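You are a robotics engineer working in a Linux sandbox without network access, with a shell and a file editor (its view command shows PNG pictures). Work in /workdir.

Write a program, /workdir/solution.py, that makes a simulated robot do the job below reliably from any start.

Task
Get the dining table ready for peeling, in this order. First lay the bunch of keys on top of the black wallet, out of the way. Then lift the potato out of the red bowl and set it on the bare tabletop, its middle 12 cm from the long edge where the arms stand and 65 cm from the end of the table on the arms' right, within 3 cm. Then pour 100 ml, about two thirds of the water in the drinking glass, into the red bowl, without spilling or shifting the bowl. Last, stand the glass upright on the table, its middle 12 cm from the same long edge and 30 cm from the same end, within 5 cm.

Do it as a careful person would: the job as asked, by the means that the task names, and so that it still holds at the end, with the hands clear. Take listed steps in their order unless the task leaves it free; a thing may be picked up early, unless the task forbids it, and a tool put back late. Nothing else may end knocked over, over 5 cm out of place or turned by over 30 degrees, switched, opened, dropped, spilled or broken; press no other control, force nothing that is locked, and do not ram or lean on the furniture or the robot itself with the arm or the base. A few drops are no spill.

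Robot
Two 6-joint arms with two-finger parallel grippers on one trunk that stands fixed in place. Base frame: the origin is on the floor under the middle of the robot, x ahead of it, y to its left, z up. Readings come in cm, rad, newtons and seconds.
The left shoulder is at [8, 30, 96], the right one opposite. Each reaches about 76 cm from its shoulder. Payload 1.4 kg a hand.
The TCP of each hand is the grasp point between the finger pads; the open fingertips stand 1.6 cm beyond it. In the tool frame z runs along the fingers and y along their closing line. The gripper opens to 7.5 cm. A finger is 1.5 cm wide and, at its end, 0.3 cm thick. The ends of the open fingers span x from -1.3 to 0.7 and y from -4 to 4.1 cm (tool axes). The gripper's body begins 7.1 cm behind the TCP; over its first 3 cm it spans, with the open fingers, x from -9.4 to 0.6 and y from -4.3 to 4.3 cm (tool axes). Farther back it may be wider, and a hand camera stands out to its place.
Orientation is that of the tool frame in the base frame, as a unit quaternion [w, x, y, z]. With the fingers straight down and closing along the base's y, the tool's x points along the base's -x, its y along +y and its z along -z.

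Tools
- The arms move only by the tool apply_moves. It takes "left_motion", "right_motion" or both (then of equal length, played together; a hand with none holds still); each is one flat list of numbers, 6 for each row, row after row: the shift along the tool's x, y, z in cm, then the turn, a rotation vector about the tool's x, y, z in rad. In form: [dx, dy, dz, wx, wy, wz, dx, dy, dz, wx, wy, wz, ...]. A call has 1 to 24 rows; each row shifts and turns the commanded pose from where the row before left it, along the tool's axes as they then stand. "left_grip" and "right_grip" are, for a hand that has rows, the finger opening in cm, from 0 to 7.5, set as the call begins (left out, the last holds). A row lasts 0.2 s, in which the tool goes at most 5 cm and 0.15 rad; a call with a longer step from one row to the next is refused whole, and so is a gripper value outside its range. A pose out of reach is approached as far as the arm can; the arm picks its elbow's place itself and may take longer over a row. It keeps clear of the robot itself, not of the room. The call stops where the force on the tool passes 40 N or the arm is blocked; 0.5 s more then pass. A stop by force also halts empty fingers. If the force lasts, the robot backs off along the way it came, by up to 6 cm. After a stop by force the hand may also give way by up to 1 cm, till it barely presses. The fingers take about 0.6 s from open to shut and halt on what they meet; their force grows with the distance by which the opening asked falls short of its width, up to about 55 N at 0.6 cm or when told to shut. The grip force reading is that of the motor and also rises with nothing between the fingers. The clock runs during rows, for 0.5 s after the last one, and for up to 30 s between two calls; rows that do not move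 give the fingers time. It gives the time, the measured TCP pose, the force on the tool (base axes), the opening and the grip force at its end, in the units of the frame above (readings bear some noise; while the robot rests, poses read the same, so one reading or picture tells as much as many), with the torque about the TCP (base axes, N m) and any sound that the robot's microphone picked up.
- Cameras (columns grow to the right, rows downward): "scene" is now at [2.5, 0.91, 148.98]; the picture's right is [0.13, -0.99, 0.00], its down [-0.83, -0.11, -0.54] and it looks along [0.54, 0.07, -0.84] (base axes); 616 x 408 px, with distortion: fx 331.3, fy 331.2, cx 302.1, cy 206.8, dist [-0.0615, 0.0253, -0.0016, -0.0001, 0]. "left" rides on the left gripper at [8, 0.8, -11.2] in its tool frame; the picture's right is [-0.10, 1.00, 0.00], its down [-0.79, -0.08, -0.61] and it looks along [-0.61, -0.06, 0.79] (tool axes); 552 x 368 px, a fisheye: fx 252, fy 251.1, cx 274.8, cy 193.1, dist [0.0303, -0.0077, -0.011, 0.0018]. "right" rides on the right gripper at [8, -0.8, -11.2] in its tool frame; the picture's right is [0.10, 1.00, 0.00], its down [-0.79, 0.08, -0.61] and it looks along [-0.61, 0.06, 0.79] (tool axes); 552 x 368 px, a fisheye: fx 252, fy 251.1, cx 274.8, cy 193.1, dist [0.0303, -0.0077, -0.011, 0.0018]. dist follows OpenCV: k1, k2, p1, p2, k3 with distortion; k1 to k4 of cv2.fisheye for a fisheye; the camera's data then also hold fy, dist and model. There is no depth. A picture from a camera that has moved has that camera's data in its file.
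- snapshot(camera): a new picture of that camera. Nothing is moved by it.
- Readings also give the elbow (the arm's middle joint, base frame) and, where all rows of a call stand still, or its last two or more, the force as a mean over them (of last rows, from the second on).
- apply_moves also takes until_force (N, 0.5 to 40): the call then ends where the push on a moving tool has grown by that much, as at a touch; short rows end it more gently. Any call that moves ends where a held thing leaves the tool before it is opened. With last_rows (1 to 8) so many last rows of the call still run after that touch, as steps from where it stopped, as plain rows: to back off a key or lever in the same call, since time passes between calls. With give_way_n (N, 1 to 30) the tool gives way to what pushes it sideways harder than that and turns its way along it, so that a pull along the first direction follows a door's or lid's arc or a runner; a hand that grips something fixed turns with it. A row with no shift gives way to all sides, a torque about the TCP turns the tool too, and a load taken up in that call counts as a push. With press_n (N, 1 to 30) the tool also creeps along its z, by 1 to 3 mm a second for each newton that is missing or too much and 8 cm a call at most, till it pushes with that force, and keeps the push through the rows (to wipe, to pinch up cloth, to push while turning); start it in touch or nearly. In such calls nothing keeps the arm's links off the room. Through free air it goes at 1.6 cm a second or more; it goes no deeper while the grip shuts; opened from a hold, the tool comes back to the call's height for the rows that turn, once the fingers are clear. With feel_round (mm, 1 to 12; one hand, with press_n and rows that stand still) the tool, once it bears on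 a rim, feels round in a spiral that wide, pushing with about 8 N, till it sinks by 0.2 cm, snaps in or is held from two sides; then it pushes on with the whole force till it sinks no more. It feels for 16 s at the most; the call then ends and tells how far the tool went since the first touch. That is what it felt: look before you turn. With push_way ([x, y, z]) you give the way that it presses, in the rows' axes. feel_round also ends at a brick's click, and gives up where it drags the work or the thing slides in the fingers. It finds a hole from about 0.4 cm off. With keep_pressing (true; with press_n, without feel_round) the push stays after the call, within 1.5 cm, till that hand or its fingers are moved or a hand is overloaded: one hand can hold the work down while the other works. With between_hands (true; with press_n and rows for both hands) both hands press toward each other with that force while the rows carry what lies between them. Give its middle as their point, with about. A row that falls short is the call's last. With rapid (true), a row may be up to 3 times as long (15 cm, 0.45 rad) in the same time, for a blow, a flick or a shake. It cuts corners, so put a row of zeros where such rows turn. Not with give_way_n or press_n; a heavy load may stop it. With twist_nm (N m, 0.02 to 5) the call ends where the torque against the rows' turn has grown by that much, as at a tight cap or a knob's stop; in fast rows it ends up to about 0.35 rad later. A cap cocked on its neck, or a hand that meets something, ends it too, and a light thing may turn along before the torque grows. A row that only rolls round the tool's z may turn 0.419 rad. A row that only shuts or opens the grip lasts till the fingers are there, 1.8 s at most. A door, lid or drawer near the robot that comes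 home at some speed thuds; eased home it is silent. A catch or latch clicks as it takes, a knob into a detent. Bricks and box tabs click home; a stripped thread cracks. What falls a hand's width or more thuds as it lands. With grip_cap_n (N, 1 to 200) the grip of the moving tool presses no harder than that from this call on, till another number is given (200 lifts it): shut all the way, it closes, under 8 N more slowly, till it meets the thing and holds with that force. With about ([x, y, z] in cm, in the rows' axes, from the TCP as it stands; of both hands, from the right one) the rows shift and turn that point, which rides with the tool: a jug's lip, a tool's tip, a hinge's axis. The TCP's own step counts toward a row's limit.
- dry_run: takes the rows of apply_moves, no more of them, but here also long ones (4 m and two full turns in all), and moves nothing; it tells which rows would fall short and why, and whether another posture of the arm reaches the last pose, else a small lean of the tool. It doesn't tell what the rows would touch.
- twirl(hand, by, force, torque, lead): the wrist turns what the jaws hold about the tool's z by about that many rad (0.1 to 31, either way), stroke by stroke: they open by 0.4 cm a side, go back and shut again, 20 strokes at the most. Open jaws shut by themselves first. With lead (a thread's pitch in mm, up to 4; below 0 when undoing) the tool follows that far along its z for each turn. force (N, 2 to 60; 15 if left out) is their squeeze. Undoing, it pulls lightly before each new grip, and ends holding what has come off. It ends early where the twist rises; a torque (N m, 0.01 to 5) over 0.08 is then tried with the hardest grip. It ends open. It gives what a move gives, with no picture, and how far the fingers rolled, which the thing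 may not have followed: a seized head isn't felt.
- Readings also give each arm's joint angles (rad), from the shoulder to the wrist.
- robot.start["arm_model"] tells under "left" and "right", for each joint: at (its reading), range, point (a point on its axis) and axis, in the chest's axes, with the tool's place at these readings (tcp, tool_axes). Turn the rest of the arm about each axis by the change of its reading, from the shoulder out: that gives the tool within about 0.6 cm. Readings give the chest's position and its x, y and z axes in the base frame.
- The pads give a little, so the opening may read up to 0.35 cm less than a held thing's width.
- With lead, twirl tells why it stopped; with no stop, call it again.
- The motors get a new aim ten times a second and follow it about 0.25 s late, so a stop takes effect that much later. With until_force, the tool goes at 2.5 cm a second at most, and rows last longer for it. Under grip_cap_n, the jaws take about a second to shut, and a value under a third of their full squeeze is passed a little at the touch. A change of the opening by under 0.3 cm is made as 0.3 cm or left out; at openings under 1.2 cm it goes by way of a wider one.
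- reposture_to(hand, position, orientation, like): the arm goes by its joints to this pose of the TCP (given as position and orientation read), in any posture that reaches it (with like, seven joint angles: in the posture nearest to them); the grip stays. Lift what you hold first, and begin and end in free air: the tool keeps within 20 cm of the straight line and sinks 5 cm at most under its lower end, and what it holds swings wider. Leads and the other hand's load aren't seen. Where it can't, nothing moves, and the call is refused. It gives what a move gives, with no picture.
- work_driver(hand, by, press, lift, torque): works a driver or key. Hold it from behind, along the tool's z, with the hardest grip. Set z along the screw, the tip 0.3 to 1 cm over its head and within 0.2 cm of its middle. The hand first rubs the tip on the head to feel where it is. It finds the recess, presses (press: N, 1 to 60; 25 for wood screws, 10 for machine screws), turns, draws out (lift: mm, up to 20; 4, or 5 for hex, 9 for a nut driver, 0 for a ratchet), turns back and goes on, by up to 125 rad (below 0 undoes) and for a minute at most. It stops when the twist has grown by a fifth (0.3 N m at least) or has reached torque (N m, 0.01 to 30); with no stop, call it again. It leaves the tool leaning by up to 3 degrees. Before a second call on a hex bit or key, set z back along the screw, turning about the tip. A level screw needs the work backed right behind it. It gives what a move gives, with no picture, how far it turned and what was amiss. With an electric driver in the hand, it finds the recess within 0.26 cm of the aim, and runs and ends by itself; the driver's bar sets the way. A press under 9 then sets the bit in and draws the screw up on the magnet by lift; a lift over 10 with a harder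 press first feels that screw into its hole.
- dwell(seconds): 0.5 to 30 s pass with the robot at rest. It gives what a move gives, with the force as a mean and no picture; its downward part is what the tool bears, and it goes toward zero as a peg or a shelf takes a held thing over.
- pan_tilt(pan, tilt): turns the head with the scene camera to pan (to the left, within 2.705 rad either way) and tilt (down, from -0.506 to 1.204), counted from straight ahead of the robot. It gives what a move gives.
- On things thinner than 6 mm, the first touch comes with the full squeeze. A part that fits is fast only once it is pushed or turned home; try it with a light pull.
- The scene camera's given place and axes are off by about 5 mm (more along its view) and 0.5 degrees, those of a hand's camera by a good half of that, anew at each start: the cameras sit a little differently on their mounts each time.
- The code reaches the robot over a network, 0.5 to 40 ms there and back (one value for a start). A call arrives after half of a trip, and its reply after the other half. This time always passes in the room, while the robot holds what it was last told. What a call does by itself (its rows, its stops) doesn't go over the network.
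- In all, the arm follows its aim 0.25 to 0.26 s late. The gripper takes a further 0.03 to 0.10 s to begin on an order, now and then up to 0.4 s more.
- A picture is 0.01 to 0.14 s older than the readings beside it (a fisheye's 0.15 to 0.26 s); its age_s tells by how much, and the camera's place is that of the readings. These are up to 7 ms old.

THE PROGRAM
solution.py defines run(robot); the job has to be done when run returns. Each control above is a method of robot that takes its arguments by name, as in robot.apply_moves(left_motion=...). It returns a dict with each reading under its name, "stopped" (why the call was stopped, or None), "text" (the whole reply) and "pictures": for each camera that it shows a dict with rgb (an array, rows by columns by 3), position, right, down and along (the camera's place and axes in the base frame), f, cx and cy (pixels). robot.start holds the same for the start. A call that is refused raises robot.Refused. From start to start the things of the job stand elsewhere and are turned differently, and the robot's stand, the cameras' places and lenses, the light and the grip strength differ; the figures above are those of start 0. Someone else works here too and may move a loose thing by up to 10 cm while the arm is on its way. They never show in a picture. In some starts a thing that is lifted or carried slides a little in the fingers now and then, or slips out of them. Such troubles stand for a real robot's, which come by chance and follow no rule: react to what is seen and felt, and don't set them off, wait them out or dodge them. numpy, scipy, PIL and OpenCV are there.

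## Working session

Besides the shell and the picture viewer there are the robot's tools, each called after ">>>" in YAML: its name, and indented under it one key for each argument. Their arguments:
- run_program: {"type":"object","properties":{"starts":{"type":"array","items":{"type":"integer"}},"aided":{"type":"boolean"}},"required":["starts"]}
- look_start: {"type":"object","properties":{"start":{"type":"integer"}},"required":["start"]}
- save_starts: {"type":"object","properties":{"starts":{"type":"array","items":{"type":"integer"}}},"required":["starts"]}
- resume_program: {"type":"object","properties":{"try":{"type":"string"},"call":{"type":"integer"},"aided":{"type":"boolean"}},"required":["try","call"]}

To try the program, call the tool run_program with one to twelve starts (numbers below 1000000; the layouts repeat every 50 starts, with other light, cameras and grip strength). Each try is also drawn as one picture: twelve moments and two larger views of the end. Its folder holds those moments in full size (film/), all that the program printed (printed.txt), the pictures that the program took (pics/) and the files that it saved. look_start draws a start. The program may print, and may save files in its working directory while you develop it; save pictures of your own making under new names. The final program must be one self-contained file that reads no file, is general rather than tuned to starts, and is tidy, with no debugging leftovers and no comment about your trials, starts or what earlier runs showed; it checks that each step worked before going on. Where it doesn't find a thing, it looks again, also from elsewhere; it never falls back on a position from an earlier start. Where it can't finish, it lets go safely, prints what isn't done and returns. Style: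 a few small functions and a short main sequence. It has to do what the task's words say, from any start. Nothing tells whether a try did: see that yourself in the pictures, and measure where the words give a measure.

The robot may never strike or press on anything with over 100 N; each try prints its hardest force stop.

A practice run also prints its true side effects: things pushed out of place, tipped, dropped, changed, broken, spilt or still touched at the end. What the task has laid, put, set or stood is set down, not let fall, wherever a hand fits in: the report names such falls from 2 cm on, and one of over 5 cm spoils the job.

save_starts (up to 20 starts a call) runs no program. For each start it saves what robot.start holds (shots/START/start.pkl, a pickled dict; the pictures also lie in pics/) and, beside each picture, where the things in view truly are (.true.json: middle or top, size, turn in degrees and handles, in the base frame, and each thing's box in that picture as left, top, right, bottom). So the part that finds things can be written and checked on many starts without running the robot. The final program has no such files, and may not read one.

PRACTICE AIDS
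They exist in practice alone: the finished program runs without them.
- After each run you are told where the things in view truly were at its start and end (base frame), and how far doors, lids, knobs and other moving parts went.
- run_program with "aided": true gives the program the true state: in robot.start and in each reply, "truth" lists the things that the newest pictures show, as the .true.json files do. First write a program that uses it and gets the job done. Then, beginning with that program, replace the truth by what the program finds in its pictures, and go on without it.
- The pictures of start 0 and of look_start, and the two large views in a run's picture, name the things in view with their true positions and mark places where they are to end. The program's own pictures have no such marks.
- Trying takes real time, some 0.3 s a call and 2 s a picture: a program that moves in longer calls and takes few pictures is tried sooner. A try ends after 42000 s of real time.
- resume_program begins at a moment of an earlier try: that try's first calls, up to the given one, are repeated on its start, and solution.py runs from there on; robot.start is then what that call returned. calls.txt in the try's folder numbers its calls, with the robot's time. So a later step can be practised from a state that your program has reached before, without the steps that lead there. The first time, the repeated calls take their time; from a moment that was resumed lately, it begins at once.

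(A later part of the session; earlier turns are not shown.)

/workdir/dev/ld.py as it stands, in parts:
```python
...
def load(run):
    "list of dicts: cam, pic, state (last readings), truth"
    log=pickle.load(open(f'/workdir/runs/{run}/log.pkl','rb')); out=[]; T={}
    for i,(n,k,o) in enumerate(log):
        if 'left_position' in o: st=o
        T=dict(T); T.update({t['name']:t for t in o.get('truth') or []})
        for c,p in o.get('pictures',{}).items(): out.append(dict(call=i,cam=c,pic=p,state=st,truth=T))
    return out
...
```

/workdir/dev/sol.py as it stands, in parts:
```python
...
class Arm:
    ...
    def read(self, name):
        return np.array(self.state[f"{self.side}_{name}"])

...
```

View /tmp/m.png

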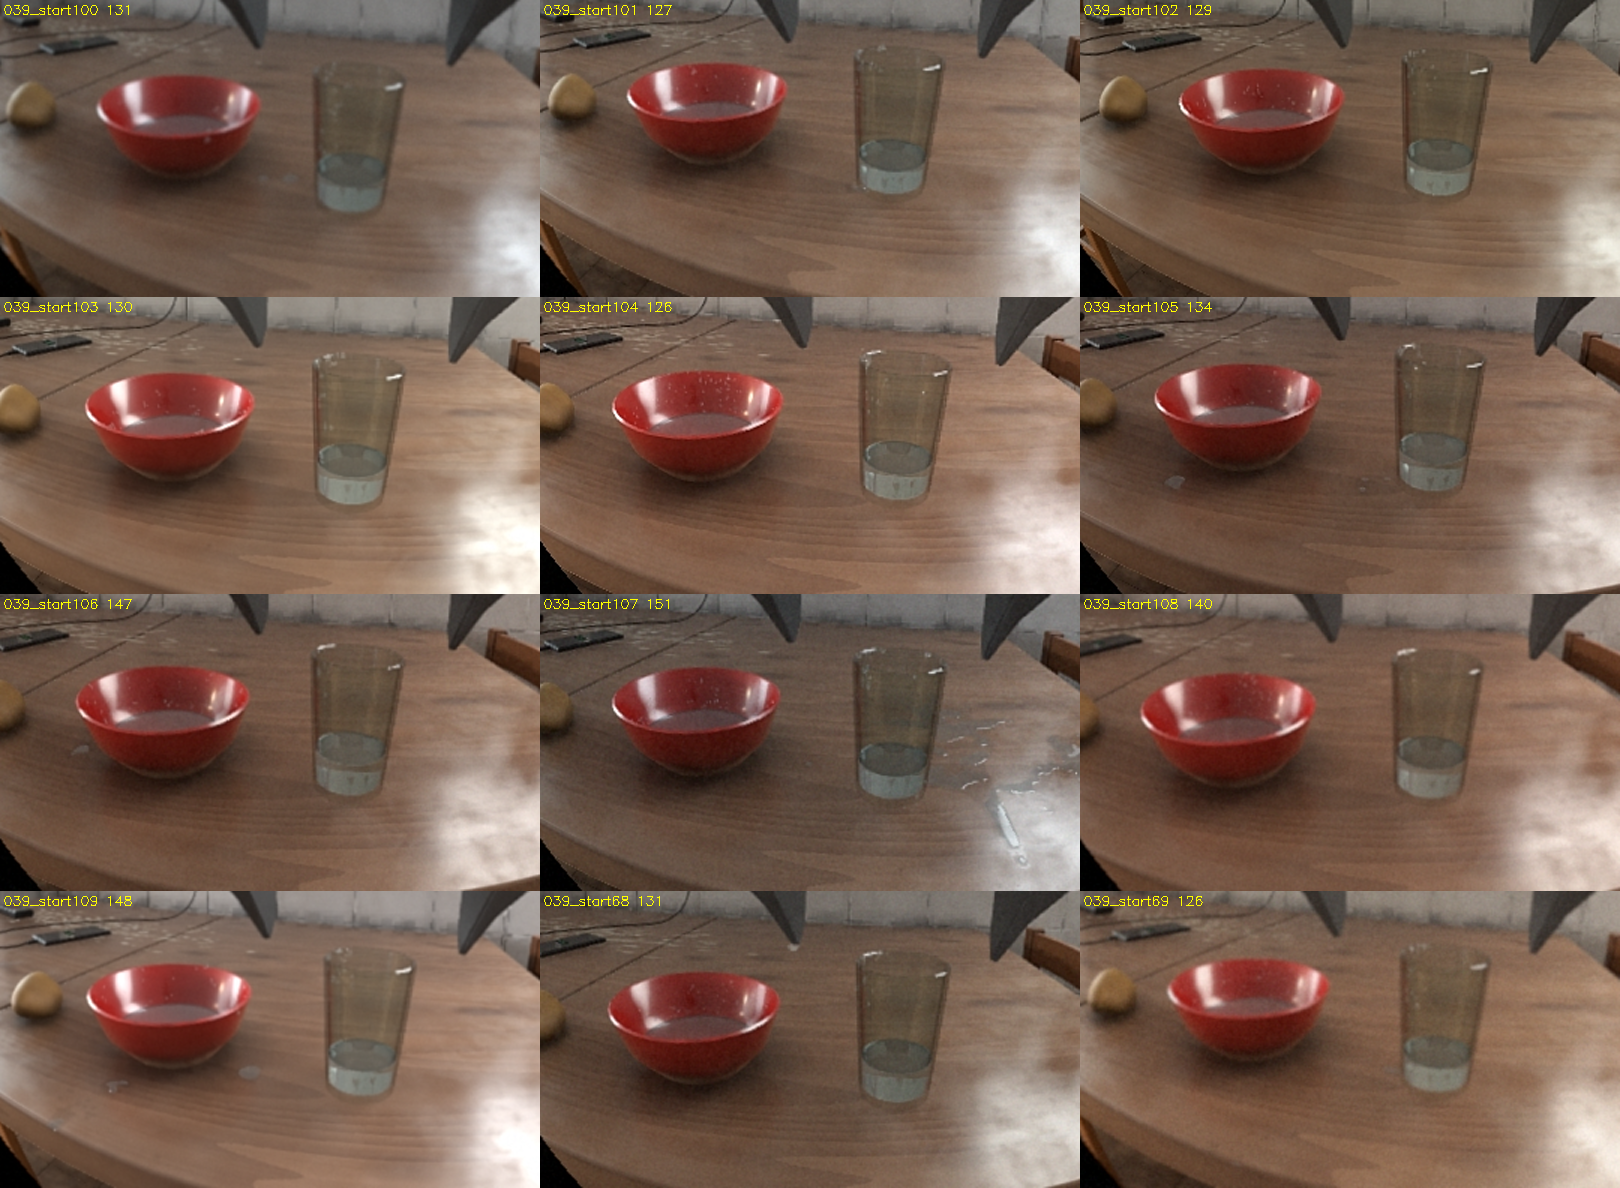

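>>> run_program:
  starts: [107,108,110,111,112,113,114,115,116,117,118,119]
  aided: true

```text
start 107: the program ran to its end; ended at 220 s after 141 calls; force stops 0; side effects: none; picture: runs/040_start107/film.png
truly, at the start (base frame, cm): bunch of keys middle [51.8, 5.6, 79.3], turned -17.0 degrees; wallet middle [53.4, 24.4, 79.9], turned 139.0 degrees; potato middle [61.0, -18.0, 81.7], turned 180.0 degrees; dining table top [87.0, 5.0, 79.0], turned -180.0 degrees; glass middle [60.4, -51.1, 84.5], turned 86.0 degrees; bowl middle [61.0, -18.0, 82.0], turned -180.0 degrees; charging plug middle [79.8, 25.4, 79.4], turned -108.0 degrees
truly, at the end (base frame, cm): bunch of keys middle [55.0, 24.6, 81.1], turned 20.0 degrees; wallet middle [53.4, 24.4, 79.9], turned 139.0 degrees; potato middle [58.4, 0.0, 81.2], turned -147.0 degrees; dining table top [87.0, 5.0, 79.0], turned -180.0 degrees; glass middle [58.7, -34.9, 84.5], turned 106.0 degrees; bowl middle [61.0, -18.0, 82.0], turned 180.0 degrees
16 table [0.28 0.34 0.29] 0.36
29   hand keys q 0.59 [ 0.59 -0.17  0.52  0.16] at [52.39  5.43]
35 took keys left tcp-truth [-0.65  0.42  1.34] then [ 0.26 -0.06 -0.05] w 4.3 pitch 41 delta 19
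40   hand wallet q 0.65 [ 0.52  0.4  -0.13  5.24] at [53.92 24.8 ]
47 set down at [52.79 24.77 82.4 ]
63   hand bowl q 0.81 [0.18 0.08 0.07 2.9 ] at [ 61.18 -17.92]
67 took potato right tcp-truth [0.32 0.08 0.68] then [ 0.03  0.08 -0.3 ] w 5.57 pitch 44 delta 183
77 set down at [58.42  0.42 81.58]
87   hand glass q 0.59 [  0.11  -0.27   0.03 -84.55] at [ 60.51 -51.37]
87   level 7.31 q 0.70 ml 150.2
90   hand glass q 0.59 [ -0.03  -0.11   0.06 -88.98] at [ 60.37 -51.21]
95 took glass right tcp-truth [ 0.04 -0.12 -0.07] then [-0.06 -0.09 -0.12] w 5.82 pitch 26 delta 107
100   held slide [-0.37 -0.   -2.32] q 0.48 tilt 0.2 0 err [ 0.24 -0.22  0.08]
103   head bowl q 0.88 [0.12 0.07 0.05 3.99] at [ 61.12 -17.93]
111   held slide [-0.07 -0.04  0.  ] q 0.46 tilt 1.2 1 err [ 0.09  0.18 -0.05]
111   head bowl q 0.88 [0.25 0.2  0.05 7.95] at [ 61.25 -17.8 ]
111 path [0.22 1.1 ] elbow 1.17 foot [7.02 0.   3.04]
122   held slide [-0.05 -0.02  0.03] q 0.50 tilt 0.4 1 err [0.06 0.02 0.09]
131 set down at [ 58.7  -34.69  86.63]
136   hand glass q 0.57 [ 0.04  0.15 -0.1  71.32] at [ 58.74 -34.75]
136   level 3.30 q 0.46 ml 52.7
141   head bowl q 0.85 [ 0.01  0.32  0.07 -3.19] at [ 61.01 -17.68]
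The table is ready.
calls 141 cpu 21

start 108: the program ran to its end; ended at 272 s after 160 calls; force stops 0; side effects: none; picture: runs/040_start108/film.png
truly, at the start (base frame, cm): bunch of keys middle [55.9, -3.7, 79.3], turned 180.0 degrees; wallet middle [57.2, 33.2, 79.9], turned 122.0 degrees; potato middle [66.0, -23.0, 81.7], turned 180.0 degrees; dining table top [92.0, 0.0, 79.0], turned -180.0 degrees; glass middle [58.6, -40.4, 84.5], turned 177.0 degrees; bowl middle [66.0, -23.0, 82.0], turned -180.0 degrees
truly, at the end (base frame, cm): bunch of keys middle [59.6, 34.6, 81.1], turned -178.0 degrees; wallet middle [57.2, 33.2, 79.9], turned 122.0 degrees; potato middle [63.8, -4.7, 81.2], turned -158.0 degrees; dining table top [92.0, 0.0, 79.0], turned -180.0 degrees; glass middle [64.5, -40.0, 84.5], turned 179.0 degrees; bowl middle [66.0, -23.0, 82.0], turned -180.0 degrees
16 table [ 0.11  0.15 -0.18] 0.36
19   head glass q 0.59 [ 0.38 -0.17 -0.06  9.43] at [ 58.98 -40.57]
29   hand keys q 0.83 [0.07 0.1  0.49 1.02] at [55.97 -3.6 ]
35 took keys left tcp-truth [0.66 0.07 1.32] then [ 0.13 -0.09  0.07] w 4.3 pitch 41 delta 198
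   [call 36 stopped: stopped in row 4 (left hand): the held thing left the tool; the commanded pose is now the measured one ]
Trouble: the hand does not hold the keys
45   head glass q 0.59 [ 0.38 -0.17 -0.05 16.98] at [ 58.98 -40.57]
50   hand keys q 0.76 [ 0.12  0.15  0.48 -0.12] at [56.42 -3.15]
   [call 56 stopped: stopped in row 2 (left hand): the held thing left the tool; the commanded pose is now the measured one ]
56 took keys left tcp-truth [0.59 0.2  1.3 ] then [ 0.47 -0.22  0.4 ] w 3.58 pitch 41 delta 199
61   hand wallet q 0.67 [ 0.48  0.62 -0.37  0.13] at [57.68 33.82]
69 set down at [58.59 34.14 82.8 ]
74   head glass q 0.58 [ 0.44 -0.21 -0.06 12.32] at [ 59.04 -40.61]
84   hand bowl q 0.80 [-0.15  0.01 -0.02  0.93] at [ 65.85 -22.99]
88 took potato right tcp-truth [-0.05 -0.01  0.6 ] then [ 0.01  0.05 -0.17] w 5.58 pitch 43 delta 179
99 set down at [63.2  -4.81 81.62]
105   head bowl q 0.88 [ 0.15 -0.03  0.07 -9.53] at [ 66.15 -23.03]
105   head glass q 0.60 [ 0.27 -0.07 -0.03 10.85] at [ 58.87 -40.47]
109   hand glass q 0.56 [-0.11  0.15 -0.15  3.01] at [ 58.49 -40.25]
109   level 7.35 q 0.69 ml 151.4
112   hand glass q 0.55 [-0.17  0.12 -0.18 -1.25] at [ 58.43 -40.28]
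117 took glass right tcp-truth [-0.24  0.07 -0.38] then [-0.03 -0.02 -0.1 ] w 6.21 pitch 26 delta 188
122   held slide [-0.44 -0.15 -0.03] q 0.33 tilt 0.7 2 err [-0.54  0.07  0.15]
125   head bowl q 0.88 [ 0.18 -0.03  0.06  5.04] at [ 66.18 -23.03]
131   held slide [-0.45 -0.14 -0.08] q 0.30 tilt 0.5 2 err [-0.5   0.12 -0.08]
131   head bowl q 0.88 [ 0.19 -0.04  0.05 -1.91] at [ 66.19 -23.04]
131 path [0.12 1.1 ] elbow 1.24 foot [4.45 0.   2.32]
142   held slide [-0.46 -0.16 -0.1 ] q 0.33 tilt 0.7 3 err [-0.59  0.04 -0.08]
150 set down at [ 63.5  -39.79  84.12]
155   hand glass q 0.60 [-0.11  0.13 -0.27 10.81] at [ 64.39 -39.87]
155   level 3.79 q 0.66 ml 63.8
160   head bowl q 0.85 [ 0.13  0.13  0.1  16.62] at [ 66.13 -22.87]
The table is ready.
calls 160 cpu 30

start 110: the program ran to its end; ended at 224 s after 143 calls; force stops 0; side effects: none; picture: runs/040_start110/film.png
truly, at the start (base frame, cm): bunch of keys middle [48.9, 10.3, 79.3], turned 13.0 degrees; wallet middle [64.0, 34.7, 79.9], turned 125.0 degrees; potato middle [61.0, -13.0, 81.7], turned 180.0 degrees; dining table top [87.0, 10.0, 79.0], turned -180.0 degrees; glass middle [66.2, -30.0, 84.5], turned -116.0 degrees; bowl middle [61.0, -13.0, 82.0], turned -180.0 degrees; charging plug middle [79.8, 30.4, 79.4], turned -108.0 degrees
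truly, at the end (base frame, cm): bunch of keys middle [65.4, 34.9, 81.1], turned 30.0 degrees; wallet middle [64.0, 34.7, 79.9], turned 125.0 degrees; potato middle [58.6, 5.2, 81.2], turned -143.0 degrees; dining table top [87.0, 10.0, 79.0], turned -180.0 degrees; glass middle [59.1, -29.7, 84.5], turned -115.0 degrees; bowl middle [61.0, -13.0, 82.0], turned 180.0 degrees
16 table [ 0.28  0.31 -0.82] 0.41
29   hand keys q 0.81 [ 0.12 -0.37  0.53  0.93] at [49.02  9.93]
35 took keys left tcp-truth [-1.5  -0.7   1.28] then [ 0.36 -0.09  0.03] w 4.29 pitch 41 delta 18
40   hand wallet q 0.68 [  1.07   2.18  -0.4  -88.96] at [65.07 36.88]
43   hand wallet q 0.73 [ 0.66  0.53 -0.26 -1.41] at [64.66 35.23]
50 set down at [63.48 34.6  82.41]
66   hand bowl q 0.84 [ 0.06  0.25 -0.11 -8.32] at [ 61.06 -12.75]
70 took potato right tcp-truth [0.24 0.32 0.57] then [ 0.1   0.   -0.23] w 5.57 pitch 43 delta 183
80 set down at [58.51  5.47 81.55]
91   hand glass q 0.64 [ -0.11   0.06   0.08 -73.22] at [ 66.09 -29.94]
91   level 7.19 q 0.74 ml 147.2
94   hand glass q 0.62 [ -0.06  -0.12  -0.11 -68.16] at [ 66.14 -30.12]
99 took glass right tcp-truth [ 0.11 -0.22 -0.09] then [-0.02  0.02 -0.12] w 5.86 pitch 26 delta 244
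104   held slide [-0.12  0.11 -0.12] q 0.44 tilt 1.0 2 err [-0.04  0.08  0.12]
107   head bowl q 0.91 [0.32 0.07 0.04 1.35] at [ 61.32 -12.93]
113   held slide [-0.09  0.   -0.07] q 0.42 tilt 0.2 1 err [ 0.05  0.13 -0.1 ]
113   head bowl q 0.91 [0.3  0.06 0.04 4.51] at [ 61.3  -12.94]
113 path [0.3 1.1] elbow 1.40 foot [4.8  0.   2.24]
124   held slide [-0.07  0.03 -0.08] q 0.42 tilt 0.1 1 err [ 0.03  0.03 -0.02]
133 set down at [ 58.42 -29.67  84.29]
138   hand glass q 0.63 [ -0.14  -0.15  -0.07 -59.91] at [ 58.96 -29.85]
138   level 3.31 q 0.53 ml 52.8
143   head bowl q 0.86 [0.06 0.19 0.11 4.46] at [ 61.06 -12.81]
The table is ready.
calls 143 cpu 21

start 111: the program ran to its end; ended at 223 s after 139 calls; force stops 0; side effects: none; picture: runs/040_start111/film.png
truly, at the start (base frame, cm): bunch of keys middle [63.2, 12.1, 79.3], turned 23.0 degrees; wallet middle [61.0, 36.4, 79.9], turned 109.0 degrees; potato middle [61.0, -13.0, 81.7], turned 180.0 degrees; dining table top [87.0, 10.0, 79.0], turned -180.0 degrees; glass middle [68.1, -40.5, 84.5], turned -55.0 degrees; bowl middle [61.0, -13.0, 82.0], turned -180.0 degrees; charging plug middle [79.8, 30.4, 79.4], turned -108.0 degrees
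truly, at the end (base frame, cm): bunch of keys middle [62.6, 36.8, 81.1], turned 33.0 degrees; wallet middle [61.1, 36.4, 79.9], turned 109.0 degrees; potato middle [59.0, 5.8, 81.2], turned -145.0 degrees; dining table top [87.0, 10.0, 79.0], turned -180.0 degrees; glass middle [59.6, -29.5, 84.5], turned -44.0 degrees; bowl middle [61.0, -13.0, 82.0], turned 180.0 degrees
16 table [ 0.78  0.66 -0.3 ] 0.39
19   head potato q 0.87 [ 1.65  0.27  0.01 -1.23] at [ 62.65 -12.73]
29   hand keys q 0.85 [ 0.02 -0.3   0.52  1.08] at [63.22 11.8 ]
35 took keys left tcp-truth [-1.6  -0.67  1.2 ] then [0.43 0.05 0.05] w 4.32 pitch 42 delta 21
40   hand wallet q 0.69 [ 0.73  0.43 -0.22  6.  ] at [61.73 36.83]
47 set down at [60.57 36.42 82.35]
52   head potato q 0.88 [ 1.69  0.27  0.01 -1.4 ] at [ 62.69 -12.73]
62   hand bowl q 0.84 [  0.     0.09   0.03 -14.26] at [ 61.   -12.91]
67 took potato right tcp-truth [0.27 0.34 0.54] then [-0.38 -0.14 -0.38] w 5.58 pitch 43 delta 181
77 set down at [58.69  5.6  81.36]
87   hand glass q 0.69 [-0.01  0.04  0.08 56.3 ] at [ 68.09 -40.46]
87   level 7.29 q 0.78 ml 149.8
90   hand glass q 0.69 [-0.23 -0.05  0.06 49.59] at [ 67.87 -40.55]
95 took glass right tcp-truth [-0.13 -0.07  0.06] then [ 0.02 -0.02 -0.1 ] w 6.31 pitch 27 delta 315
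101   held slide [0.17 0.04 0.15] q 0.41 tilt 0.5 1 err [-0.01  0.16  0.3 ]
104   head bowl q 0.90 [0.6  0.21 0.06 2.71] at [ 61.6  -12.79]
110   held slide [ 0.13 -0.    0.14] q 0.42 tilt 1.5 3 err [-0.11  0.41 -0.01]
110   head bowl q 0.90 [0.64 0.2  0.06 2.09] at [ 61.64 -12.8 ]
110 path [0.3 1.1] elbow 1.39 foot [4.94 0.   2.34]
120   held slide [ 0.12 -0.02  0.09] q 0.38 tilt 0.3 2 err [-0.09  0.11 -0.04]
129 set down at [ 58.9  -29.35  84.46]
134   hand glass q 0.66 [-0.28 -0.09 -0.06 51.47] at [ 59.32 -29.59]
134   level 3.35 q 0.62 ml 53.8
139   head bowl q 0.86 [ 0.34  0.4   0.07 -3.53] at [ 61.34 -12.6 ]
The table is ready.
calls 139 cpu 22

start 112: the program ran to its end; ended at 231 s after 138 calls; force stops 0; side effects: none; picture: runs/040_start112/film.png
truly, at the start (base frame, cm): bunch of keys middle [58.8, 16.9, 79.3], turned -148.0 degrees; wallet middle [71.1, 28.3, 79.9], turned 84.0 degrees; potato middle [66.0, -18.0, 81.7], turned 180.0 degrees; dining table top [92.0, 5.0, 79.0], turned -180.0 degrees; glass middle [74.3, -34.9, 84.5], turned 173.0 degrees; bowl middle [66.0, -18.0, 82.0], turned -180.0 degrees
truly, at the end (base frame, cm): bunch of keys middle [71.9, 28.3, 81.1], turned -115.0 degrees; wallet middle [71.1, 28.3, 79.9], turned 84.0 degrees; potato middle [63.6, 0.4, 81.2], turned -155.0 degrees; dining table top [92.0, 5.0, 79.0], turned -180.0 degrees; glass middle [63.9, -34.7, 84.5], turned 167.0 degrees; bowl middle [65.9, -18.2, 82.0], turned 178.0 degrees
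truly, parts that move: remote power button slides from 0 (shut) to 2 (open) mm: -0 at the start, -0 to -0 on the way, -0 at the end
16 table [ 0.41  0.65 -0.37] 0.38
19   head potato q 0.89 [1.52 0.39 0.   1.97] at [ 67.52 -17.61]
29   hand keys q 0.76 [-0.12  0.22  0.45  1.59] at [58.68 17.12]
35 took keys left tcp-truth [0.31 1.13 1.24] then [ 0.36 -0.16  0.08] w 4.36 pitch 42 delta 246
40   hand wallet q 0.79 [ 0.67  0.22 -0.1   0.16] at [71.77 28.52]
47 set down at [72.02 29.58 82.42]
53   head potato q 0.89 [1.56 0.4  0.01 2.74] at [ 67.56 -17.6 ]
63   hand bowl q 0.84 [ 0.12 -0.11  0.09 -4.53] at [ 66.12 -18.11]
68 took potato right tcp-truth [ 0.47 -0.04  0.66] then [-0.14 -0.1  -0.51] w 5.58 pitch 43 delta 177
78 set down at [63.39  0.64 81.36]
89   hand glass q 0.65 [ 0.16 -0.07  0.15  1.09] at [ 74.46 -34.97]
89   level 7.26 q 0.77 ml 149.0
92   hand glass q 0.64 [-0.18 -0.24 -0.02  5.88] at [ 74.12 -35.14]
97 took glass right tcp-truth [-0.27 -0.33  0.5 ] then [ 0.02  0.09 -0.05] w 6.34 pitch 24 delta 177
102   held slide [ 0.55  0.05 -0.11] q 0.40 tilt 1.2 1 err [ 0.29 -0.    0.05]
105   head bowl q 0.90 [0.35 0.53 0.05 4.4 ] at [ 66.25 -17.67]
111   held slide [0.11 0.01 0.1 ] q 0.39 tilt 0.2 1 err [ 0.14  0.02 -0.15]
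111   head bowl q 0.91 [ 0.28  0.46  0.06 -4.14] at [ 66.18 -17.74]
111 path [0.2 1.1] elbow 1.03 foot [5.28 0.05 3.05]
122   held slide [-0.22 -0.08  0.11] q 0.36 tilt 0.5 2 err [-0.09 -0.07 -0.07]
130 set down at [ 62.79 -34.36  85.07]
133   hand glass q 0.65 [-0.14  0.11 -0.1  17.16] at [ 63.76 -34.59]
133   level 2.99 q 0.47 ml 45.8
138   head bowl q 0.87 [-0.02  0.69  0.07  2.82] at [ 65.88 -17.51]
The table is ready.
calls 138 cpu 25

start 113: the program ran to its end; ended at 221 s after 138 calls; force stops 0; side effects: none; picture: runs/040_start113/film.png
truly, at the start (base frame, cm): bunch of keys middle [63.9, 13.4, 79.3], turned -101.0 degrees; wallet middle [60.5, 28.3, 79.9], turned -76.0 degrees; potato middle [61.0, -18.0, 81.7], turned 180.0 degrees; dining table top [87.0, 5.0, 79.0], turned -180.0 degrees; glass middle [50.8, -46.6, 84.5], turned 167.0 degrees; bowl middle [61.0, -18.0, 82.0], turned -180.0 degrees; charging plug middle [79.8, 25.4, 79.4], turned -108.0 degrees
truly, at the end (base frame, cm): bunch of keys middle [62.1, 29.9, 81.1], turned -70.0 degrees; wallet middle [60.5, 28.3, 79.9], turned -76.0 degrees; potato middle [58.7, -0.3, 81.2], turned -148.0 degrees; dining table top [87.0, 5.0, 79.0], turned -180.0 degrees; glass middle [59.2, -35.2, 84.5], turned -176.0 degrees; bowl middle [61.0, -18.0, 82.0], turned 180.0 degrees
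16 table [ 0.61 -0.18  0.74] 0.36
19   head potato q 0.88 [ 1.38 -0.35  0.01 -3.14] at [ 62.38 -18.35]
29   hand keys q 0.83 [-0.23 -0.1   0.47  0.45] at [63.67 13.3 ]
35 took keys left tcp-truth [-0.53  1.29  1.33] then [ 0.17  0.   -0.02] w 4.37 pitch 42 delta 291
40   hand wallet q 0.62 [  1.05   1.4   -0.42 -83.99] at [61.55 29.7 ]
47 set down at [60.71 30.82 82.41]
53   head potato q 0.88 [ 1.44 -0.32  0.01 -2.45] at [ 62.44 -18.32]
63   hand bowl q 0.85 [ 0.13  0.14 -0.01 -4.68] at [ 61.13 -17.86]
68 took potato right tcp-truth [0.61 0.47 0.67] then [-0.33 -0.09 -0.37] w 5.58 pitch 43 delta 182
78 set down at [58.74 -0.12 81.49]
88   hand glass q 0.59 [ 0.14 -0.26 -0.17 11.54] at [ 50.94 -46.86]
88   level 7.35 q 0.75 ml 151.4
91   hand glass q 0.61 [-0.22 -0.36  0.01 15.42] at [ 50.58 -46.96]
96 took glass right tcp-truth [-0.21 -0.53 -0.27] then [ 0.03 -0.03 -0.03] w 6.2 pitch 26 delta 188
100   held slide [-0.05  0.07 -0.03] q 0.45 tilt 1.0 2 err [-0.07 -0.28 -0.04]
103   head bowl q 0.92 [ 0.67 -0.44  0.04  5.35] at [ 61.67 -18.44]
109   held slide [-0.03 -0.   -0.07] q 0.40 tilt 1.0 0 err [ 0.1   0.17 -0.16]
109   head bowl q 0.92 [ 0.67 -0.43  0.05 -7.33] at [ 61.67 -18.43]
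109 path [0.21 1.1 ] elbow 1.35 foot [4.68 0.   2.25]
120   held slide [-0.04  0.07 -0.04] q 0.40 tilt 0.9 1 err [ 0.06 -0.08 -0.17]
128 set down at [ 58.73 -35.16  84.19]
133   hand glass q 0.66 [-0.08  0.01 -0.13 -3.17] at [ 59.12 -35.19]
133   level 3.47 q 0.61 ml 56.6
138   head bowl q 0.88 [ 0.42 -0.18  0.1   7.67] at [ 61.42 -18.18]
The table is ready.
calls 138 cpu 22

start 114: the program ran to its end; ended at 219 s after 140 calls; force stops 0; side effects: none; picture: runs/040_start114/film.png
truly, at the start (base frame, cm): bunch of keys middle [57.6, 0.2, 79.3], turned 108.0 degrees; wallet middle [61.3, 20.2, 79.9], turned 105.0 degrees; potato middle [61.0, -18.0, 81.7], turned 180.0 degrees; dining table top [87.0, 5.0, 79.0], turned -180.0 degrees; glass middle [64.2, -31.4, 84.5], turned -73.0 degrees; bowl middle [61.0, -18.0, 82.0], turned -180.0 degrees; charging plug middle [79.8, 25.4, 79.4], turned -108.0 degrees
truly, at the end (base frame, cm): bunch of keys middle [62.2, 20.4, 81.1], turned 101.0 degrees; wallet middle [61.3, 20.2, 79.9], turned 105.0 degrees; potato middle [58.8, -0.1, 81.2], turned -149.0 degrees; dining table top [87.0, 5.0, 79.0], turned -180.0 degrees; glass middle [59.8, -35.5, 84.5], turned -108.0 degrees; bowl middle [61.0, -18.0, 82.0], turned 180.0 degrees
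16 table [ 0.18 -0.05 -0.2 ] 0.38
29   hand keys q 0.83 [-0.02 -0.1   0.54  3.14] at [57.58  0.1 ]
35 took keys left tcp-truth [-0.25 -1.17  1.37] then [ 0.19 -0.1   0.06] w 4.34 pitch 42 delta 110
40   hand wallet q 0.60 [ 0.65  0.36 -0.1   3.6 ] at [61.95 20.56]
47 set down at [61.75 19.41 82.52]
63   hand bowl q 0.82 [-0.21  0.3   0.16 -7.45] at [ 60.79 -17.7 ]
68 took potato right tcp-truth [0.12 0.43 0.64] then [-0.2  -0.13 -0.45] w 5.56 pitch 43 delta 182
79 set down at [58.29  0.02 81.38]
90   hand glass q 0.54 [-0.24  0.09 -0.05 73.02] at [ 63.96 -31.31]
90   level 7.23 q 0.75 ml 148.1
93   hand glass q 0.55 [-0.28 -0.16 -0.2  66.77] at [ 63.92 -31.56]
98 took glass right tcp-truth [-0.19 -0.13 -0.26] then [-0.05  0.2  -0.02] w 6.3 pitch 27 delta 266
103   held slide [ 0.34  0.03 -0.03] q 0.39 tilt 0.2 1 err [-0.12  0.21  0.23]
106   head bowl q 0.90 [ 0.19 -0.18  0.09  8.14] at [ 61.19 -18.18]
112   held slide [ 0.41  0.01 -0.  ] q 0.38 tilt 0.3 0 err [0.05 0.25 0.06]
112   head bowl q 0.91 [ 0.23 -0.19  0.07  4.47] at [ 61.23 -18.19]
112 path [0.21 1.1 ] elbow 1.50 foot [ 4.69 -0.    2.28]
123   held slide [ 0.4  -0.14  0.05] q 0.33 tilt 0.5 2 err [-0.24 -0.13  0.04]
132 set down at [ 58.3  -35.08  84.22]
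135   hand glass q 0.62 [  0.02  -0.01  -0.08 -66.95] at [ 59.82 -35.51]
135   level 3.11 q 0.46 ml 48.4
140   head bowl q 0.86 [-0.06  0.08  0.09  0.87] at [ 60.94 -17.92]
The table is ready.
calls 140 cpu 22

start 115: the program ran to its end; ended at 217 s after 137 calls; force stops 0; side effects: none; picture: runs/040_start115/film.png
truly, at the start (base frame, cm): bunch of keys middle [54.1, 5.4, 79.3], turned 168.0 degrees; wallet middle [61.5, 17.8, 79.9], turned -53.0 degrees; potato middle [61.0, -13.0, 81.7], turned 180.0 degrees; dining table top [87.0, 10.0, 79.0], turned -180.0 degrees; glass middle [62.4, -38.3, 84.5], turned -90.0 degrees; bowl middle [61.0, -13.0, 82.0], turned -180.0 degrees; charging plug middle [79.8, 30.4, 79.4], turned -108.0 degrees
truly, at the end (base frame, cm): bunch of keys middle [62.2, 19.1, 81.1], turned -168.0 degrees; wallet middle [61.5, 17.8, 79.9], turned -53.0 degrees; potato middle [58.2, 5.5, 81.2], turned -146.0 degrees; dining table top [87.0, 10.0, 79.0], turned -180.0 degrees; glass middle [59.1, -29.5, 84.5], turned -74.0 degrees; bowl middle [61.0, -13.0, 82.0], turned 180.0 degrees
16 table [ 0.25  0.33 -0.32] 0.41
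29   hand keys q 0.68 [-0.23 -0.31  0.46 -0.37] at [53.87  5.09]
35 took keys left tcp-truth [ 0.43 -0.14  1.32] then [ 0.1  -0.09  0.01] w 4.29 pitch 41 delta 199
40   hand wallet q 0.66 [ 0.34  0.75 -0.24 89.16] at [61.84 18.55]
47 set down at [62.52 18.87 82.43]
63   hand bowl q 0.80 [ 0.19  0.15 -0.05  3.03] at [ 61.19 -12.85]
68 took potato right tcp-truth [0.46 0.1  0.65] then [-0.08  0.1  -0.35] w 5.58 pitch 43 delta 180
78 set down at [58.42  5.42 81.5 ]
88   hand glass q 0.63 [  0.04   0.02  -0.13 -88.29] at [ 62.44 -38.28]
88   level 7.31 q 0.69 ml 150.3
91   hand glass q 0.59 [-0.23 -0.08 -0.01 76.43] at [ 62.17 -38.38]
96 took glass right tcp-truth [-0.27  0.16 -0.18] then [-0.05 -0.09 -0.09] w 6.14 pitch 27 delta 278
101   held slide [0.01 0.19 0.06] q 0.39 tilt 1.2 2 err [-0.03  0.15  0.18]
104   head bowl q 0.90 [ 0.25 -0.02  0.06  6.78] at [ 61.25 -13.02]
110   held slide [0.06 0.13 0.12] q 0.33 tilt 0.8 1 err [-0.01  0.32  0.03]
110   head bowl q 0.90 [ 0.28 -0.02  0.06 10.65] at [ 61.28 -13.02]
110 path [0.3 1.1] elbow 1.43 foot [ 4.61 -0.    2.47]
121   held slide [0.05 0.05 0.02] q 0.35 tilt 0.5 1 err [-0.05 -0.04 -0.03]
129 set down at [ 58.14 -29.62  84.23]
132   hand glass q 0.59 [-0.14 -0.06 -0.14 74.  ] at [ 58.96 -29.56]
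132   level 3.47 q 0.66 ml 56.5
137   head bowl q 0.84 [-0.06  0.3   0.08 11.89] at [ 60.94 -12.7 ]
The table is ready.
calls 137 cpu 21

start 116: the program ran to its end; ended at 271 s after 161 calls; force stops 0; side effects: none; picture: runs/040_start116/film.png
truly, at the start (base frame, cm): bunch of keys middle [56.1, 2.2, 79.3], turned -46.0 degrees; wallet middle [56.5, 33.3, 79.9], turned 48.0 degrees; potato middle [61.0, -18.0, 81.7], turned 180.0 degrees; dining table top [87.0, 5.0, 79.0], turned -180.0 degrees; glass middle [50.1, -44.4, 84.5], turned 10.0 degrees; bowl middle [61.0, -18.0, 82.0], turned -180.0 degrees; charging plug middle [79.8, 25.4, 79.4], turned -108.0 degrees
truly, at the end (base frame, cm): bunch of keys middle [58.4, 34.1, 81.1], turned 30.0 degrees; wallet middle [56.5, 33.3, 79.9], turned 48.0 degrees; potato middle [59.4, 0.9, 81.2], turned -148.0 degrees; dining table top [87.0, 5.0, 79.0], turned -180.0 degrees; glass middle [60.2, -34.1, 84.5], turned 19.0 degrees; bowl middle [61.0, -18.0, 82.0], turned 180.0 degrees
9   head glass q 0.68 [ 0.4   1.21  0.07 -6.98] at [ 50.5  -43.19]
29   hand keys q 0.48 [-0.12 -0.15  0.49 -2.43] at [55.98  2.05]
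35 took keys left tcp-truth [-0.91  1.46  1.33] then [ 0.17 -0.28  0.13] w 4.28 pitch 41 delta 23
   [call 38 stopped: stopped in row 12 (left hand): the held thing left the tool; the commanded pose is now the measured one ]
Trouble: the hand does not hold the keys
47   head potato q 0.88 [ 1.77  0.83  0.01 -2.89] at [ 62.77 -17.17]
47   head glass q 0.68 [ 0.37  1.23  0.07 -5.23] at [ 50.47 -43.17]
52   hand keys q 0.84 [-0.04 -0.36  0.53  0.76] at [55.76 11.04]
58 took keys left tcp-truth [-1.4  -0.44  1.32] then [ 0.23 -0.02  0.04] w 4.28 pitch 41 delta 19
63   hand wallet q 0.79 [ 0.83  0.79 -0.45  3.56] at [57.33 34.09]
70 set down at [56.24 33.74 82.46]
75   head potato q 0.88 [ 1.74  0.82  0.01 -1.94] at [ 62.74 -17.18]
75   head glass q 0.68 [  0.41   1.2    0.07 -14.28] at [ 50.51 -43.2 ]
85   hand bowl q 0.85 [-0.03 -0.08  0.05 -1.87] at [ 60.97 -18.08]
89 took potato right tcp-truth [0.17 0.07 0.53] then [0.22 0.02 0.07] w 5.56 pitch 43 delta 182
99 set down at [59.33  1.33 81.8 ]
105   head bowl q 0.91 [ 0.81  0.69  0.02 -0.15] at [ 61.81 -17.31]
105   head potato q 0.80 [ 0.76  1.23  0.01 -6.25] at [60.16  2.13]
105   head wallet q 0.86 [ 0.9   0.84 -0.01  0.32] at [57.4  34.14]
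105   head glass q 0.67 [ 0.38  1.22  0.08 -5.47] at [ 50.48 -43.18]
109   hand glass q 0.63 [  0.16  -0.13  -0.15 -15.53] at [ 50.26 -44.53]
109   level 7.33 q 0.76 ml 150.9
112   hand glass q 0.63 [ -0.24  -0.16   0.   -11.79] at [ 49.86 -44.56]
117 took glass right tcp-truth [-0.12 -0.27  0.03] then [0.11 0.06 0.06] w 5.87 pitch 27 delta 28
122   held slide [ 0.23 -0.12 -0.01] q 0.48 tilt 0.1 1 err [ 0.16 -0.01  0.06]
125   head bowl q 0.91 [0.83 0.68 0.03 2.1 ] at [ 61.83 -17.32]
131   held slide [ 0.22 -0.17  0.06] q 0.40 tilt 1.1 2 err [ 0.12  0.27 -0.1 ]
131   head bowl q 0.92 [ 0.82  0.68  0.02 -1.36] at [ 61.82 -17.32]
131 path [0.22 1.1 ] elbow 1.35 foot [ 5.11 -0.    2.27]
142   held slide [ 0.33 -0.11  0.07] q 0.45 tilt 0.2 1 err [ 0.18  0.03 -0.12]
151 set down at [ 59.19 -33.95  84.59]
156   hand glass q 0.67 [ -0.17   0.09  -0.05 -18.41] at [ 60.03 -34.01]
156   level 3.20 q 0.50 ml 50.4
161   head bowl q 0.88 [ 0.67  0.97  0.08 -9.74] at [ 61.67 -17.03]
161   head potato q 0.80 [ 0.77  1.28  0.01 -5.91] at [60.17  2.18]
161   head wallet q 0.86 [ 0.9   0.83 -0.01  0.11] at [57.4  34.13]
The table is ready.
calls 161 cpu 32

start 117: the program ran to its end; ended at 220 s after 139 calls; force stops 0; side effects: none; picture: runs/040_start117/film.png
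truly, at the start (base frame, cm): bunch of keys middle [65.7, 2.8, 79.3], turned -98.0 degrees; wallet middle [61.7, 24.2, 79.9], turned 25.0 degrees; potato middle [61.0, -18.0, 81.7], turned 180.0 degrees; dining table top [87.0, 5.0, 79.0], turned -180.0 degrees; glass middle [63.6, -41.3, 84.5], turned 59.0 degrees; bowl middle [61.0, -18.0, 82.0], turned -180.0 degrees; charging plug middle [79.8, 25.4, 79.4], turned -108.0 degrees
truly, at the end (base frame, cm): bunch of keys middle [62.7, 24.3, 81.1], turned -67.0 degrees; wallet middle [61.7, 24.2, 79.9], turned 25.0 degrees; potato middle [58.7, 0.6, 81.2], turned -150.0 degrees; dining table top [87.0, 5.0, 79.0], turned -180.0 degrees; glass middle [59.3, -35.0, 84.5], turned 64.0 degrees; bowl middle [61.0, -18.0, 82.0], turned 180.0 degrees
16 table [0.26 0.32 0.06] 0.40
29   hand keys q 0.77 [0.35 0.06 0.49 1.54] at [66.05  2.86]
35 took keys left tcp-truth [0.03 1.07 1.5 ] then [ 0.18 -0.1  -0.01] w 4.37 pitch 41 delta 291
40   hand wallet q 0.76 [ 0.63  0.44 -0.15 -0.28] at [62.33 24.64]
47 set down at [61.84 25.42 82.59]
63   hand bowl q 0.83 [-0.06  0.19  0.11  1.99] at [ 60.94 -17.81]
68 took potato right tcp-truth [0.23 0.34 0.67] then [-0.09 -0.02 -0.33] w 5.58 pitch 43 delta 180
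78 set down at [58.43  0.42 81.54]
88   hand glass q 0.69 [  0.01  -0.26  -0.09 -54.79] at [ 63.61 -41.56]
88   level 7.32 q 0.77 ml 150.6
91   hand glass q 0.66 [ -0.1   -0.11  -0.16 -56.12] at [ 63.5  -41.41]
96 took glass right tcp-truth [-0.06 -0.2  -0.11] then [-0.11  0.13 -0.17] w 5.81 pitch 27 delta 70
101   held slide [-0.12 -0.02 -0.16] q 0.51 tilt 0.6 1 err [-0.    0.15  0.01]
104   head bowl q 0.90 [0.27 0.22 0.09 9.84] at [ 61.27 -17.78]
110   held slide [-0.11 -0.07 -0.1 ] q 0.42 tilt 0.6 1 err [-0.11  0.22 -0.07]
110   head bowl q 0.91 [ 0.28  0.22  0.07 -3.46] at [ 61.28 -17.78]
110 path [0.22 1.1 ] elbow 1.46 foot [ 4.6  -0.    2.46]
120   held slide [-0.09 -0.1  -0.02] q 0.47 tilt 0.5 0 err [-0.1  -0.04 -0.12]
129 set down at [ 58.18 -34.69  84.21]
134   hand glass q 0.64 [ -0.14   0.11  -0.27 -63.98] at [ 59.16 -34.89]
134   level 3.34 q 0.57 ml 53.6
139   head bowl q 0.88 [-0.02  0.29  0.07 -2.04] at [ 60.98 -17.71]
The table is ready.
calls 139 cpu 21

start 118: the program ran to its end; ended at 321 s after 187 calls; force stops 0; side effects: none; picture: runs/040_start118/film.png
truly, at the start (base frame, cm): bunch of keys middle [63.4, 15.2, 79.3], turned -170.0 degrees; wallet middle [67.5, 31.2, 79.9], turned 35.0 degrees; potato middle [66.0, -23.0, 81.7], turned 180.0 degrees; dining table top [92.0, 0.0, 79.0], turned -180.0 degrees; glass middle [63.3, -55.1, 84.5], turned 155.0 degrees; bowl middle [66.0, -23.0, 82.0], turned -180.0 degrees
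truly, at the end (base frame, cm): bunch of keys middle [68.4, 30.7, 81.1], turned 157.0 degrees; wallet middle [67.5, 31.3, 79.9], turned 35.0 degrees; potato middle [63.8, -5.5, 81.2], turned -158.0 degrees; dining table top [92.0, 0.0, 79.0], turned -180.0 degrees; glass middle [64.2, -41.2, 84.5], turned 161.0 degrees; bowl middle [66.0, -23.0, 82.0], turned 180.0 degrees
16 table [ 0.18 -0.39 -0.06] 0.37
29   hand keys q 0.86 [0.05 0.12 0.5  2.22] at [63.45 15.32]
35 took keys left tcp-truth [0.5  0.34 1.28] then [0.27 0.12 0.1 ] w 4.29 pitch 41 delta 196
   [call 38 stopped: stopped in row 5 (left hand): the held thing left the tool; the commanded pose is now the measured one ]
Trouble: the hand does not hold the keys
47   head potato q 0.82 [ 1.08 -0.56  0.01  0.47] at [ 67.08 -23.56]
52   hand keys q 0.87 [-0.02 -0.1   0.49  0.68] at [66.28 18.8 ]
58 took keys left tcp-truth [0.58 0.11 1.45] then [0.32 0.14 0.07] w 3.56 pitch 41 delta 197
   [call 60 stopped: stopped in row 2 (left hand): the held thing left the tool; the commanded pose is now the measured one ]
Trouble: the hand does not hold the keys
74   hand keys q 0.85 [-0.    0.15  0.51  2.21] at [66.5  20.15]
80 took keys left tcp-truth [ 0.41 -0.04  1.24] then [0.45 0.03 0.05] w 4.39 pitch 37 delta 164
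85   hand wallet q 0.82 [ 0.57  0.34 -0.18 -0.25] at [68.07 31.54]
93 set down at [68.61 30.85 82.38]
99   head bowl q 0.87 [ 0.23 -0.63  0.05 -2.49] at [ 66.23 -23.63]
99   head potato q 0.82 [ 1.12 -0.56  0.    1.26] at [ 67.12 -23.56]
109   hand bowl q 0.84 [-0.18 -0.02  0.33  3.76] at [ 65.82 -23.02]
114 took potato right tcp-truth [0.11 0.09 0.62] then [-0.17 -0.01 -0.46] w 5.59 pitch 44 delta 179
124 set down at [63.3  -5.35 81.36]
130   head bowl q 0.88 [ 0.21 -0.62  0.07  4.36] at [ 66.21 -23.62]
134   hand glass q 0.65 [ 0.61 -0.07 -0.06 28.49] at [ 63.91 -55.17]
134   level 7.39 q 0.78 ml 152.5
137   hand glass q 0.70 [ 0.31  0.21  0.07 13.04] at [ 63.61 -54.89]
142 took glass right tcp-truth [ 0.47  0.24 -0.21] then [-0.02 -0.05  0.  ] w 6.29 pitch 27 delta 178
147   held slide [-0.18 -0.1   0.07] q 0.48 tilt 0.1 2 err [0.19 0.39 0.35]
150   head bowl q 0.89 [ 0.18 -0.63  0.07  2.91] at [ 66.18 -23.63]
156   held slide [-0.14 -0.03  0.17] q 0.41 tilt 1.1 2 err [0.07 0.52 0.09]
156   head bowl q 0.89 [ 0.21 -0.64  0.06  6.44] at [ 66.21 -23.64]
156 path [0.11 1.1 ] elbow 1.21 foot [ 4.79 -0.    2.25]
167   held slide [-0.14 -0.17  0.1 ] q 0.39 tilt 0.6 3 err [-0.25  0.2   0.05]
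177 set down at [ 63.31 -40.44  84.29]
182   hand glass q 0.69 [ 0.08  0.15 -0.14 24.22] at [ 64.28 -41.05]
182   level 3.44 q 0.58 ml 55.9
187   head bowl q 0.85 [-0.08 -0.44  0.08  6.73] at [ 65.92 -23.44]
The table is ready.
calls 187 cpu 39

start 119: the program ran to its end; ended at 215 s after 138 calls; force stops 0; side effects: none; picture: runs/040_start119/film.png
truly, at the start (base frame, cm): bunch of keys middle [53.2, 16.7, 79.3], turned -134.0 degrees; wallet middle [53.0, 40.7, 79.9], turned 92.0 degrees; potato middle [61.0, -13.0, 81.7], turned 180.0 degrees; dining table top [87.0, 10.0, 79.0], turned -180.0 degrees; glass middle [54.1, -34.0, 84.5], turned -100.0 degrees; bowl middle [61.0, -13.0, 82.0], turned -180.0 degrees; charging plug middle [79.8, 30.4, 79.4], turned -108.0 degrees
truly, at the end (base frame, cm): bunch of keys middle [54.3, 41.0, 81.1], turned -96.0 degrees; wallet middle [53.0, 40.9, 79.9], turned 93.0 degrees; potato middle [58.2, 5.3, 81.2], turned -143.0 degrees; dining table top [87.0, 10.0, 79.0], turned -180.0 degrees; glass middle [59.0, -29.8, 84.5], turned -101.0 degrees; bowl middle [61.0, -13.0, 82.0], turned -180.0 degrees
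16 table [-0.14  0.61 -0.4 ] 0.41
29   hand keys q 0.82 [0.09 0.06 0.49 0.71] at [53.29 16.76]
35 took keys left tcp-truth [0.44 0.96 1.3 ] then [ 0.07 -0.11 -0.07] w 4.38 pitch 41 delta 246
40   hand wallet q 0.74 [ 0.37  0.41 -0.04  1.03] at [53.37 41.11]
47 set down at [53.29 42.   82.33]
62   hand bowl q 0.86 [ 0.13 -0.04 -0.11 -1.94] at [ 61.13 -13.04]
66 took potato right tcp-truth [0.35 0.17 0.61] then [ 0.02  0.02 -0.28] w 5.58 pitch 44 delta 183
76 set down at [58.06  5.72 81.53]
86   hand glass q 0.68 [ 0.1  -0.04 -0.31 85.41] at [ 54.2  -34.04]
86   level 7.32 q 0.77 ml 150.4
89   hand glass q 0.66 [ -0.07  -0.13  -0.19 -66.59] at [ 54.03 -34.13]
94 took glass right tcp-truth [ 0.04 -0.37 -0.24] then [-0.02  0.2  -0.12] w 6.28 pitch 26 delta 265
99   held slide [ 0.12  0.02 -0.29] q 0.48 tilt 0.7 2 err [ 0.12  0.03 -0.06]
102   head bowl q 0.92 [-0.17  0.32  0.06 -0.42] at [ 60.83 -12.68]
108   held slide [ 0.12  0.07 -0.32] q 0.45 tilt 0.7 1 err [ 0.04  0.32 -0.19]
108   head bowl q 0.92 [-0.18  0.32  0.07  3.5 ] at [ 60.82 -12.68]
108 path [0.31 1.1 ] elbow 1.48 foot [4.64 0.   2.22]
119   held slide [ 0.26 -0.04 -0.2 ] q 0.40 tilt 0.4 2 err [ 0.07  0.08 -0.09]
128 set down at [ 57.96 -29.38  84.14]
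133   hand glass q 0.67 [ -0.07  -0.06  -0.3  -73.63] at [ 58.93 -29.86]
133   level 3.46 q 0.69 ml 56.3
138   head bowl q 0.87 [-0.54  0.38  0.11  7.26] at [ 60.46 -12.62]
The table is ready.
calls 138 cpu 21
```

```bash
cd /workdir/dev; python - <<'E'
import glob,re,collections
rows=[]
for f in sorted(glob.glob('/workdir/runs/0[234]*/printed.txt')):
    L=open(f).read().split('\n')
    for i,l in enumerate(L):
        m=re.search(r'took keys (\w+) tcp-truth \[(.*?)\] then \[(.*?)\] w ([\d.]+) pitch (\d+) delta (\d+)',l)
        if m:
            out='?'
            for k in L[i+1:]:
                if 'set down' in k: out='ok';break
                if 'Trouble' in k: out='empty' if float(m[4])<.5 else 'lost';break
            rows.append((int(m[6]),f.split('/')[-2],m[2],float(m[4]),out))
T=collections.defaultdict(collections.Counter)
for d,r,t,w,o in rows:
    k=min((20,68,112,160,200,248,292,340),key=lambda a:abs((d-a+180)%360-180)); T[k][o]+=1
for k in sorted(T): print(k,dict(T[k]))
for r in sorted(rows):
    if r[-1]!='ok': print(r)
E
cat ../shots/1/pics/*scene*.true.json | python -c "import json,sys; d=json.load(sys.stdin); print([t for t in (d if isinstance(d,list) else d.get('things',d)) if t['name'] in ('wallet','bunch of keys')])"
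```

```text
20 {'ok': 17, 'lost': 3}
68 {'ok': 4, 'empty': 1}
112 {'ok': 6}
160 {'ok': 1}
200 {'ok': 16, 'empty': 2, 'lost': 3}
248 {'ok': 10, 'lost': 2}
292 {'ok': 7}
(19, '031_start53', '-1.74  0.69  1.26', 4.29, 'lost')
(19, '039_start107', '-0.64  0.55  1.4 ', 4.3, 'lost')
(23, '040_start116', '-0.91  1.46  1.33', 4.28, 'lost')
(66, '039_start106', '-0.73 -1.08  1.44', 0.0, 'empty')
(184, '039_start109', '0.51 0.12 1.29', 0.0, 'empty')
(195, '030_start15', ' 1.29 -0.49  1.43', 0.0, 'empty')
(196, '040_start118', '0.5  0.34 1.28', 4.29, 'lost')
(197, '040_start118', '0.58 0.11 1.45', 3.56, 'lost')
(198, '040_start108', '0.66 0.07 1.32', 4.3, 'lost')
(246, '036_start62', '0.14 0.74 1.27', 4.32, 'lost')
(246, '037_start62', '0.28 0.97 1.43', 4.39, 'lost')
[{'name': 'bunch of keys', 'centre': [65.5, 7.4, 79.3], 'size': [7.0, 6.4, 0.7], 'yaw': 179.0, 'tilt': 0, 'foot_top_z': [79.0, 79.7], 'box': [297, 127, 316, 143]}, {'name': 'wallet', 'centre': [51.3, 37.5, 79.9], 'size': [11.0, 9.2, 1.8], 'yaw': 40.0, 'tilt': 0, 'foot_top_z': [79.0, 80.8], 'box': [199, 149, 222, 178]}]
```

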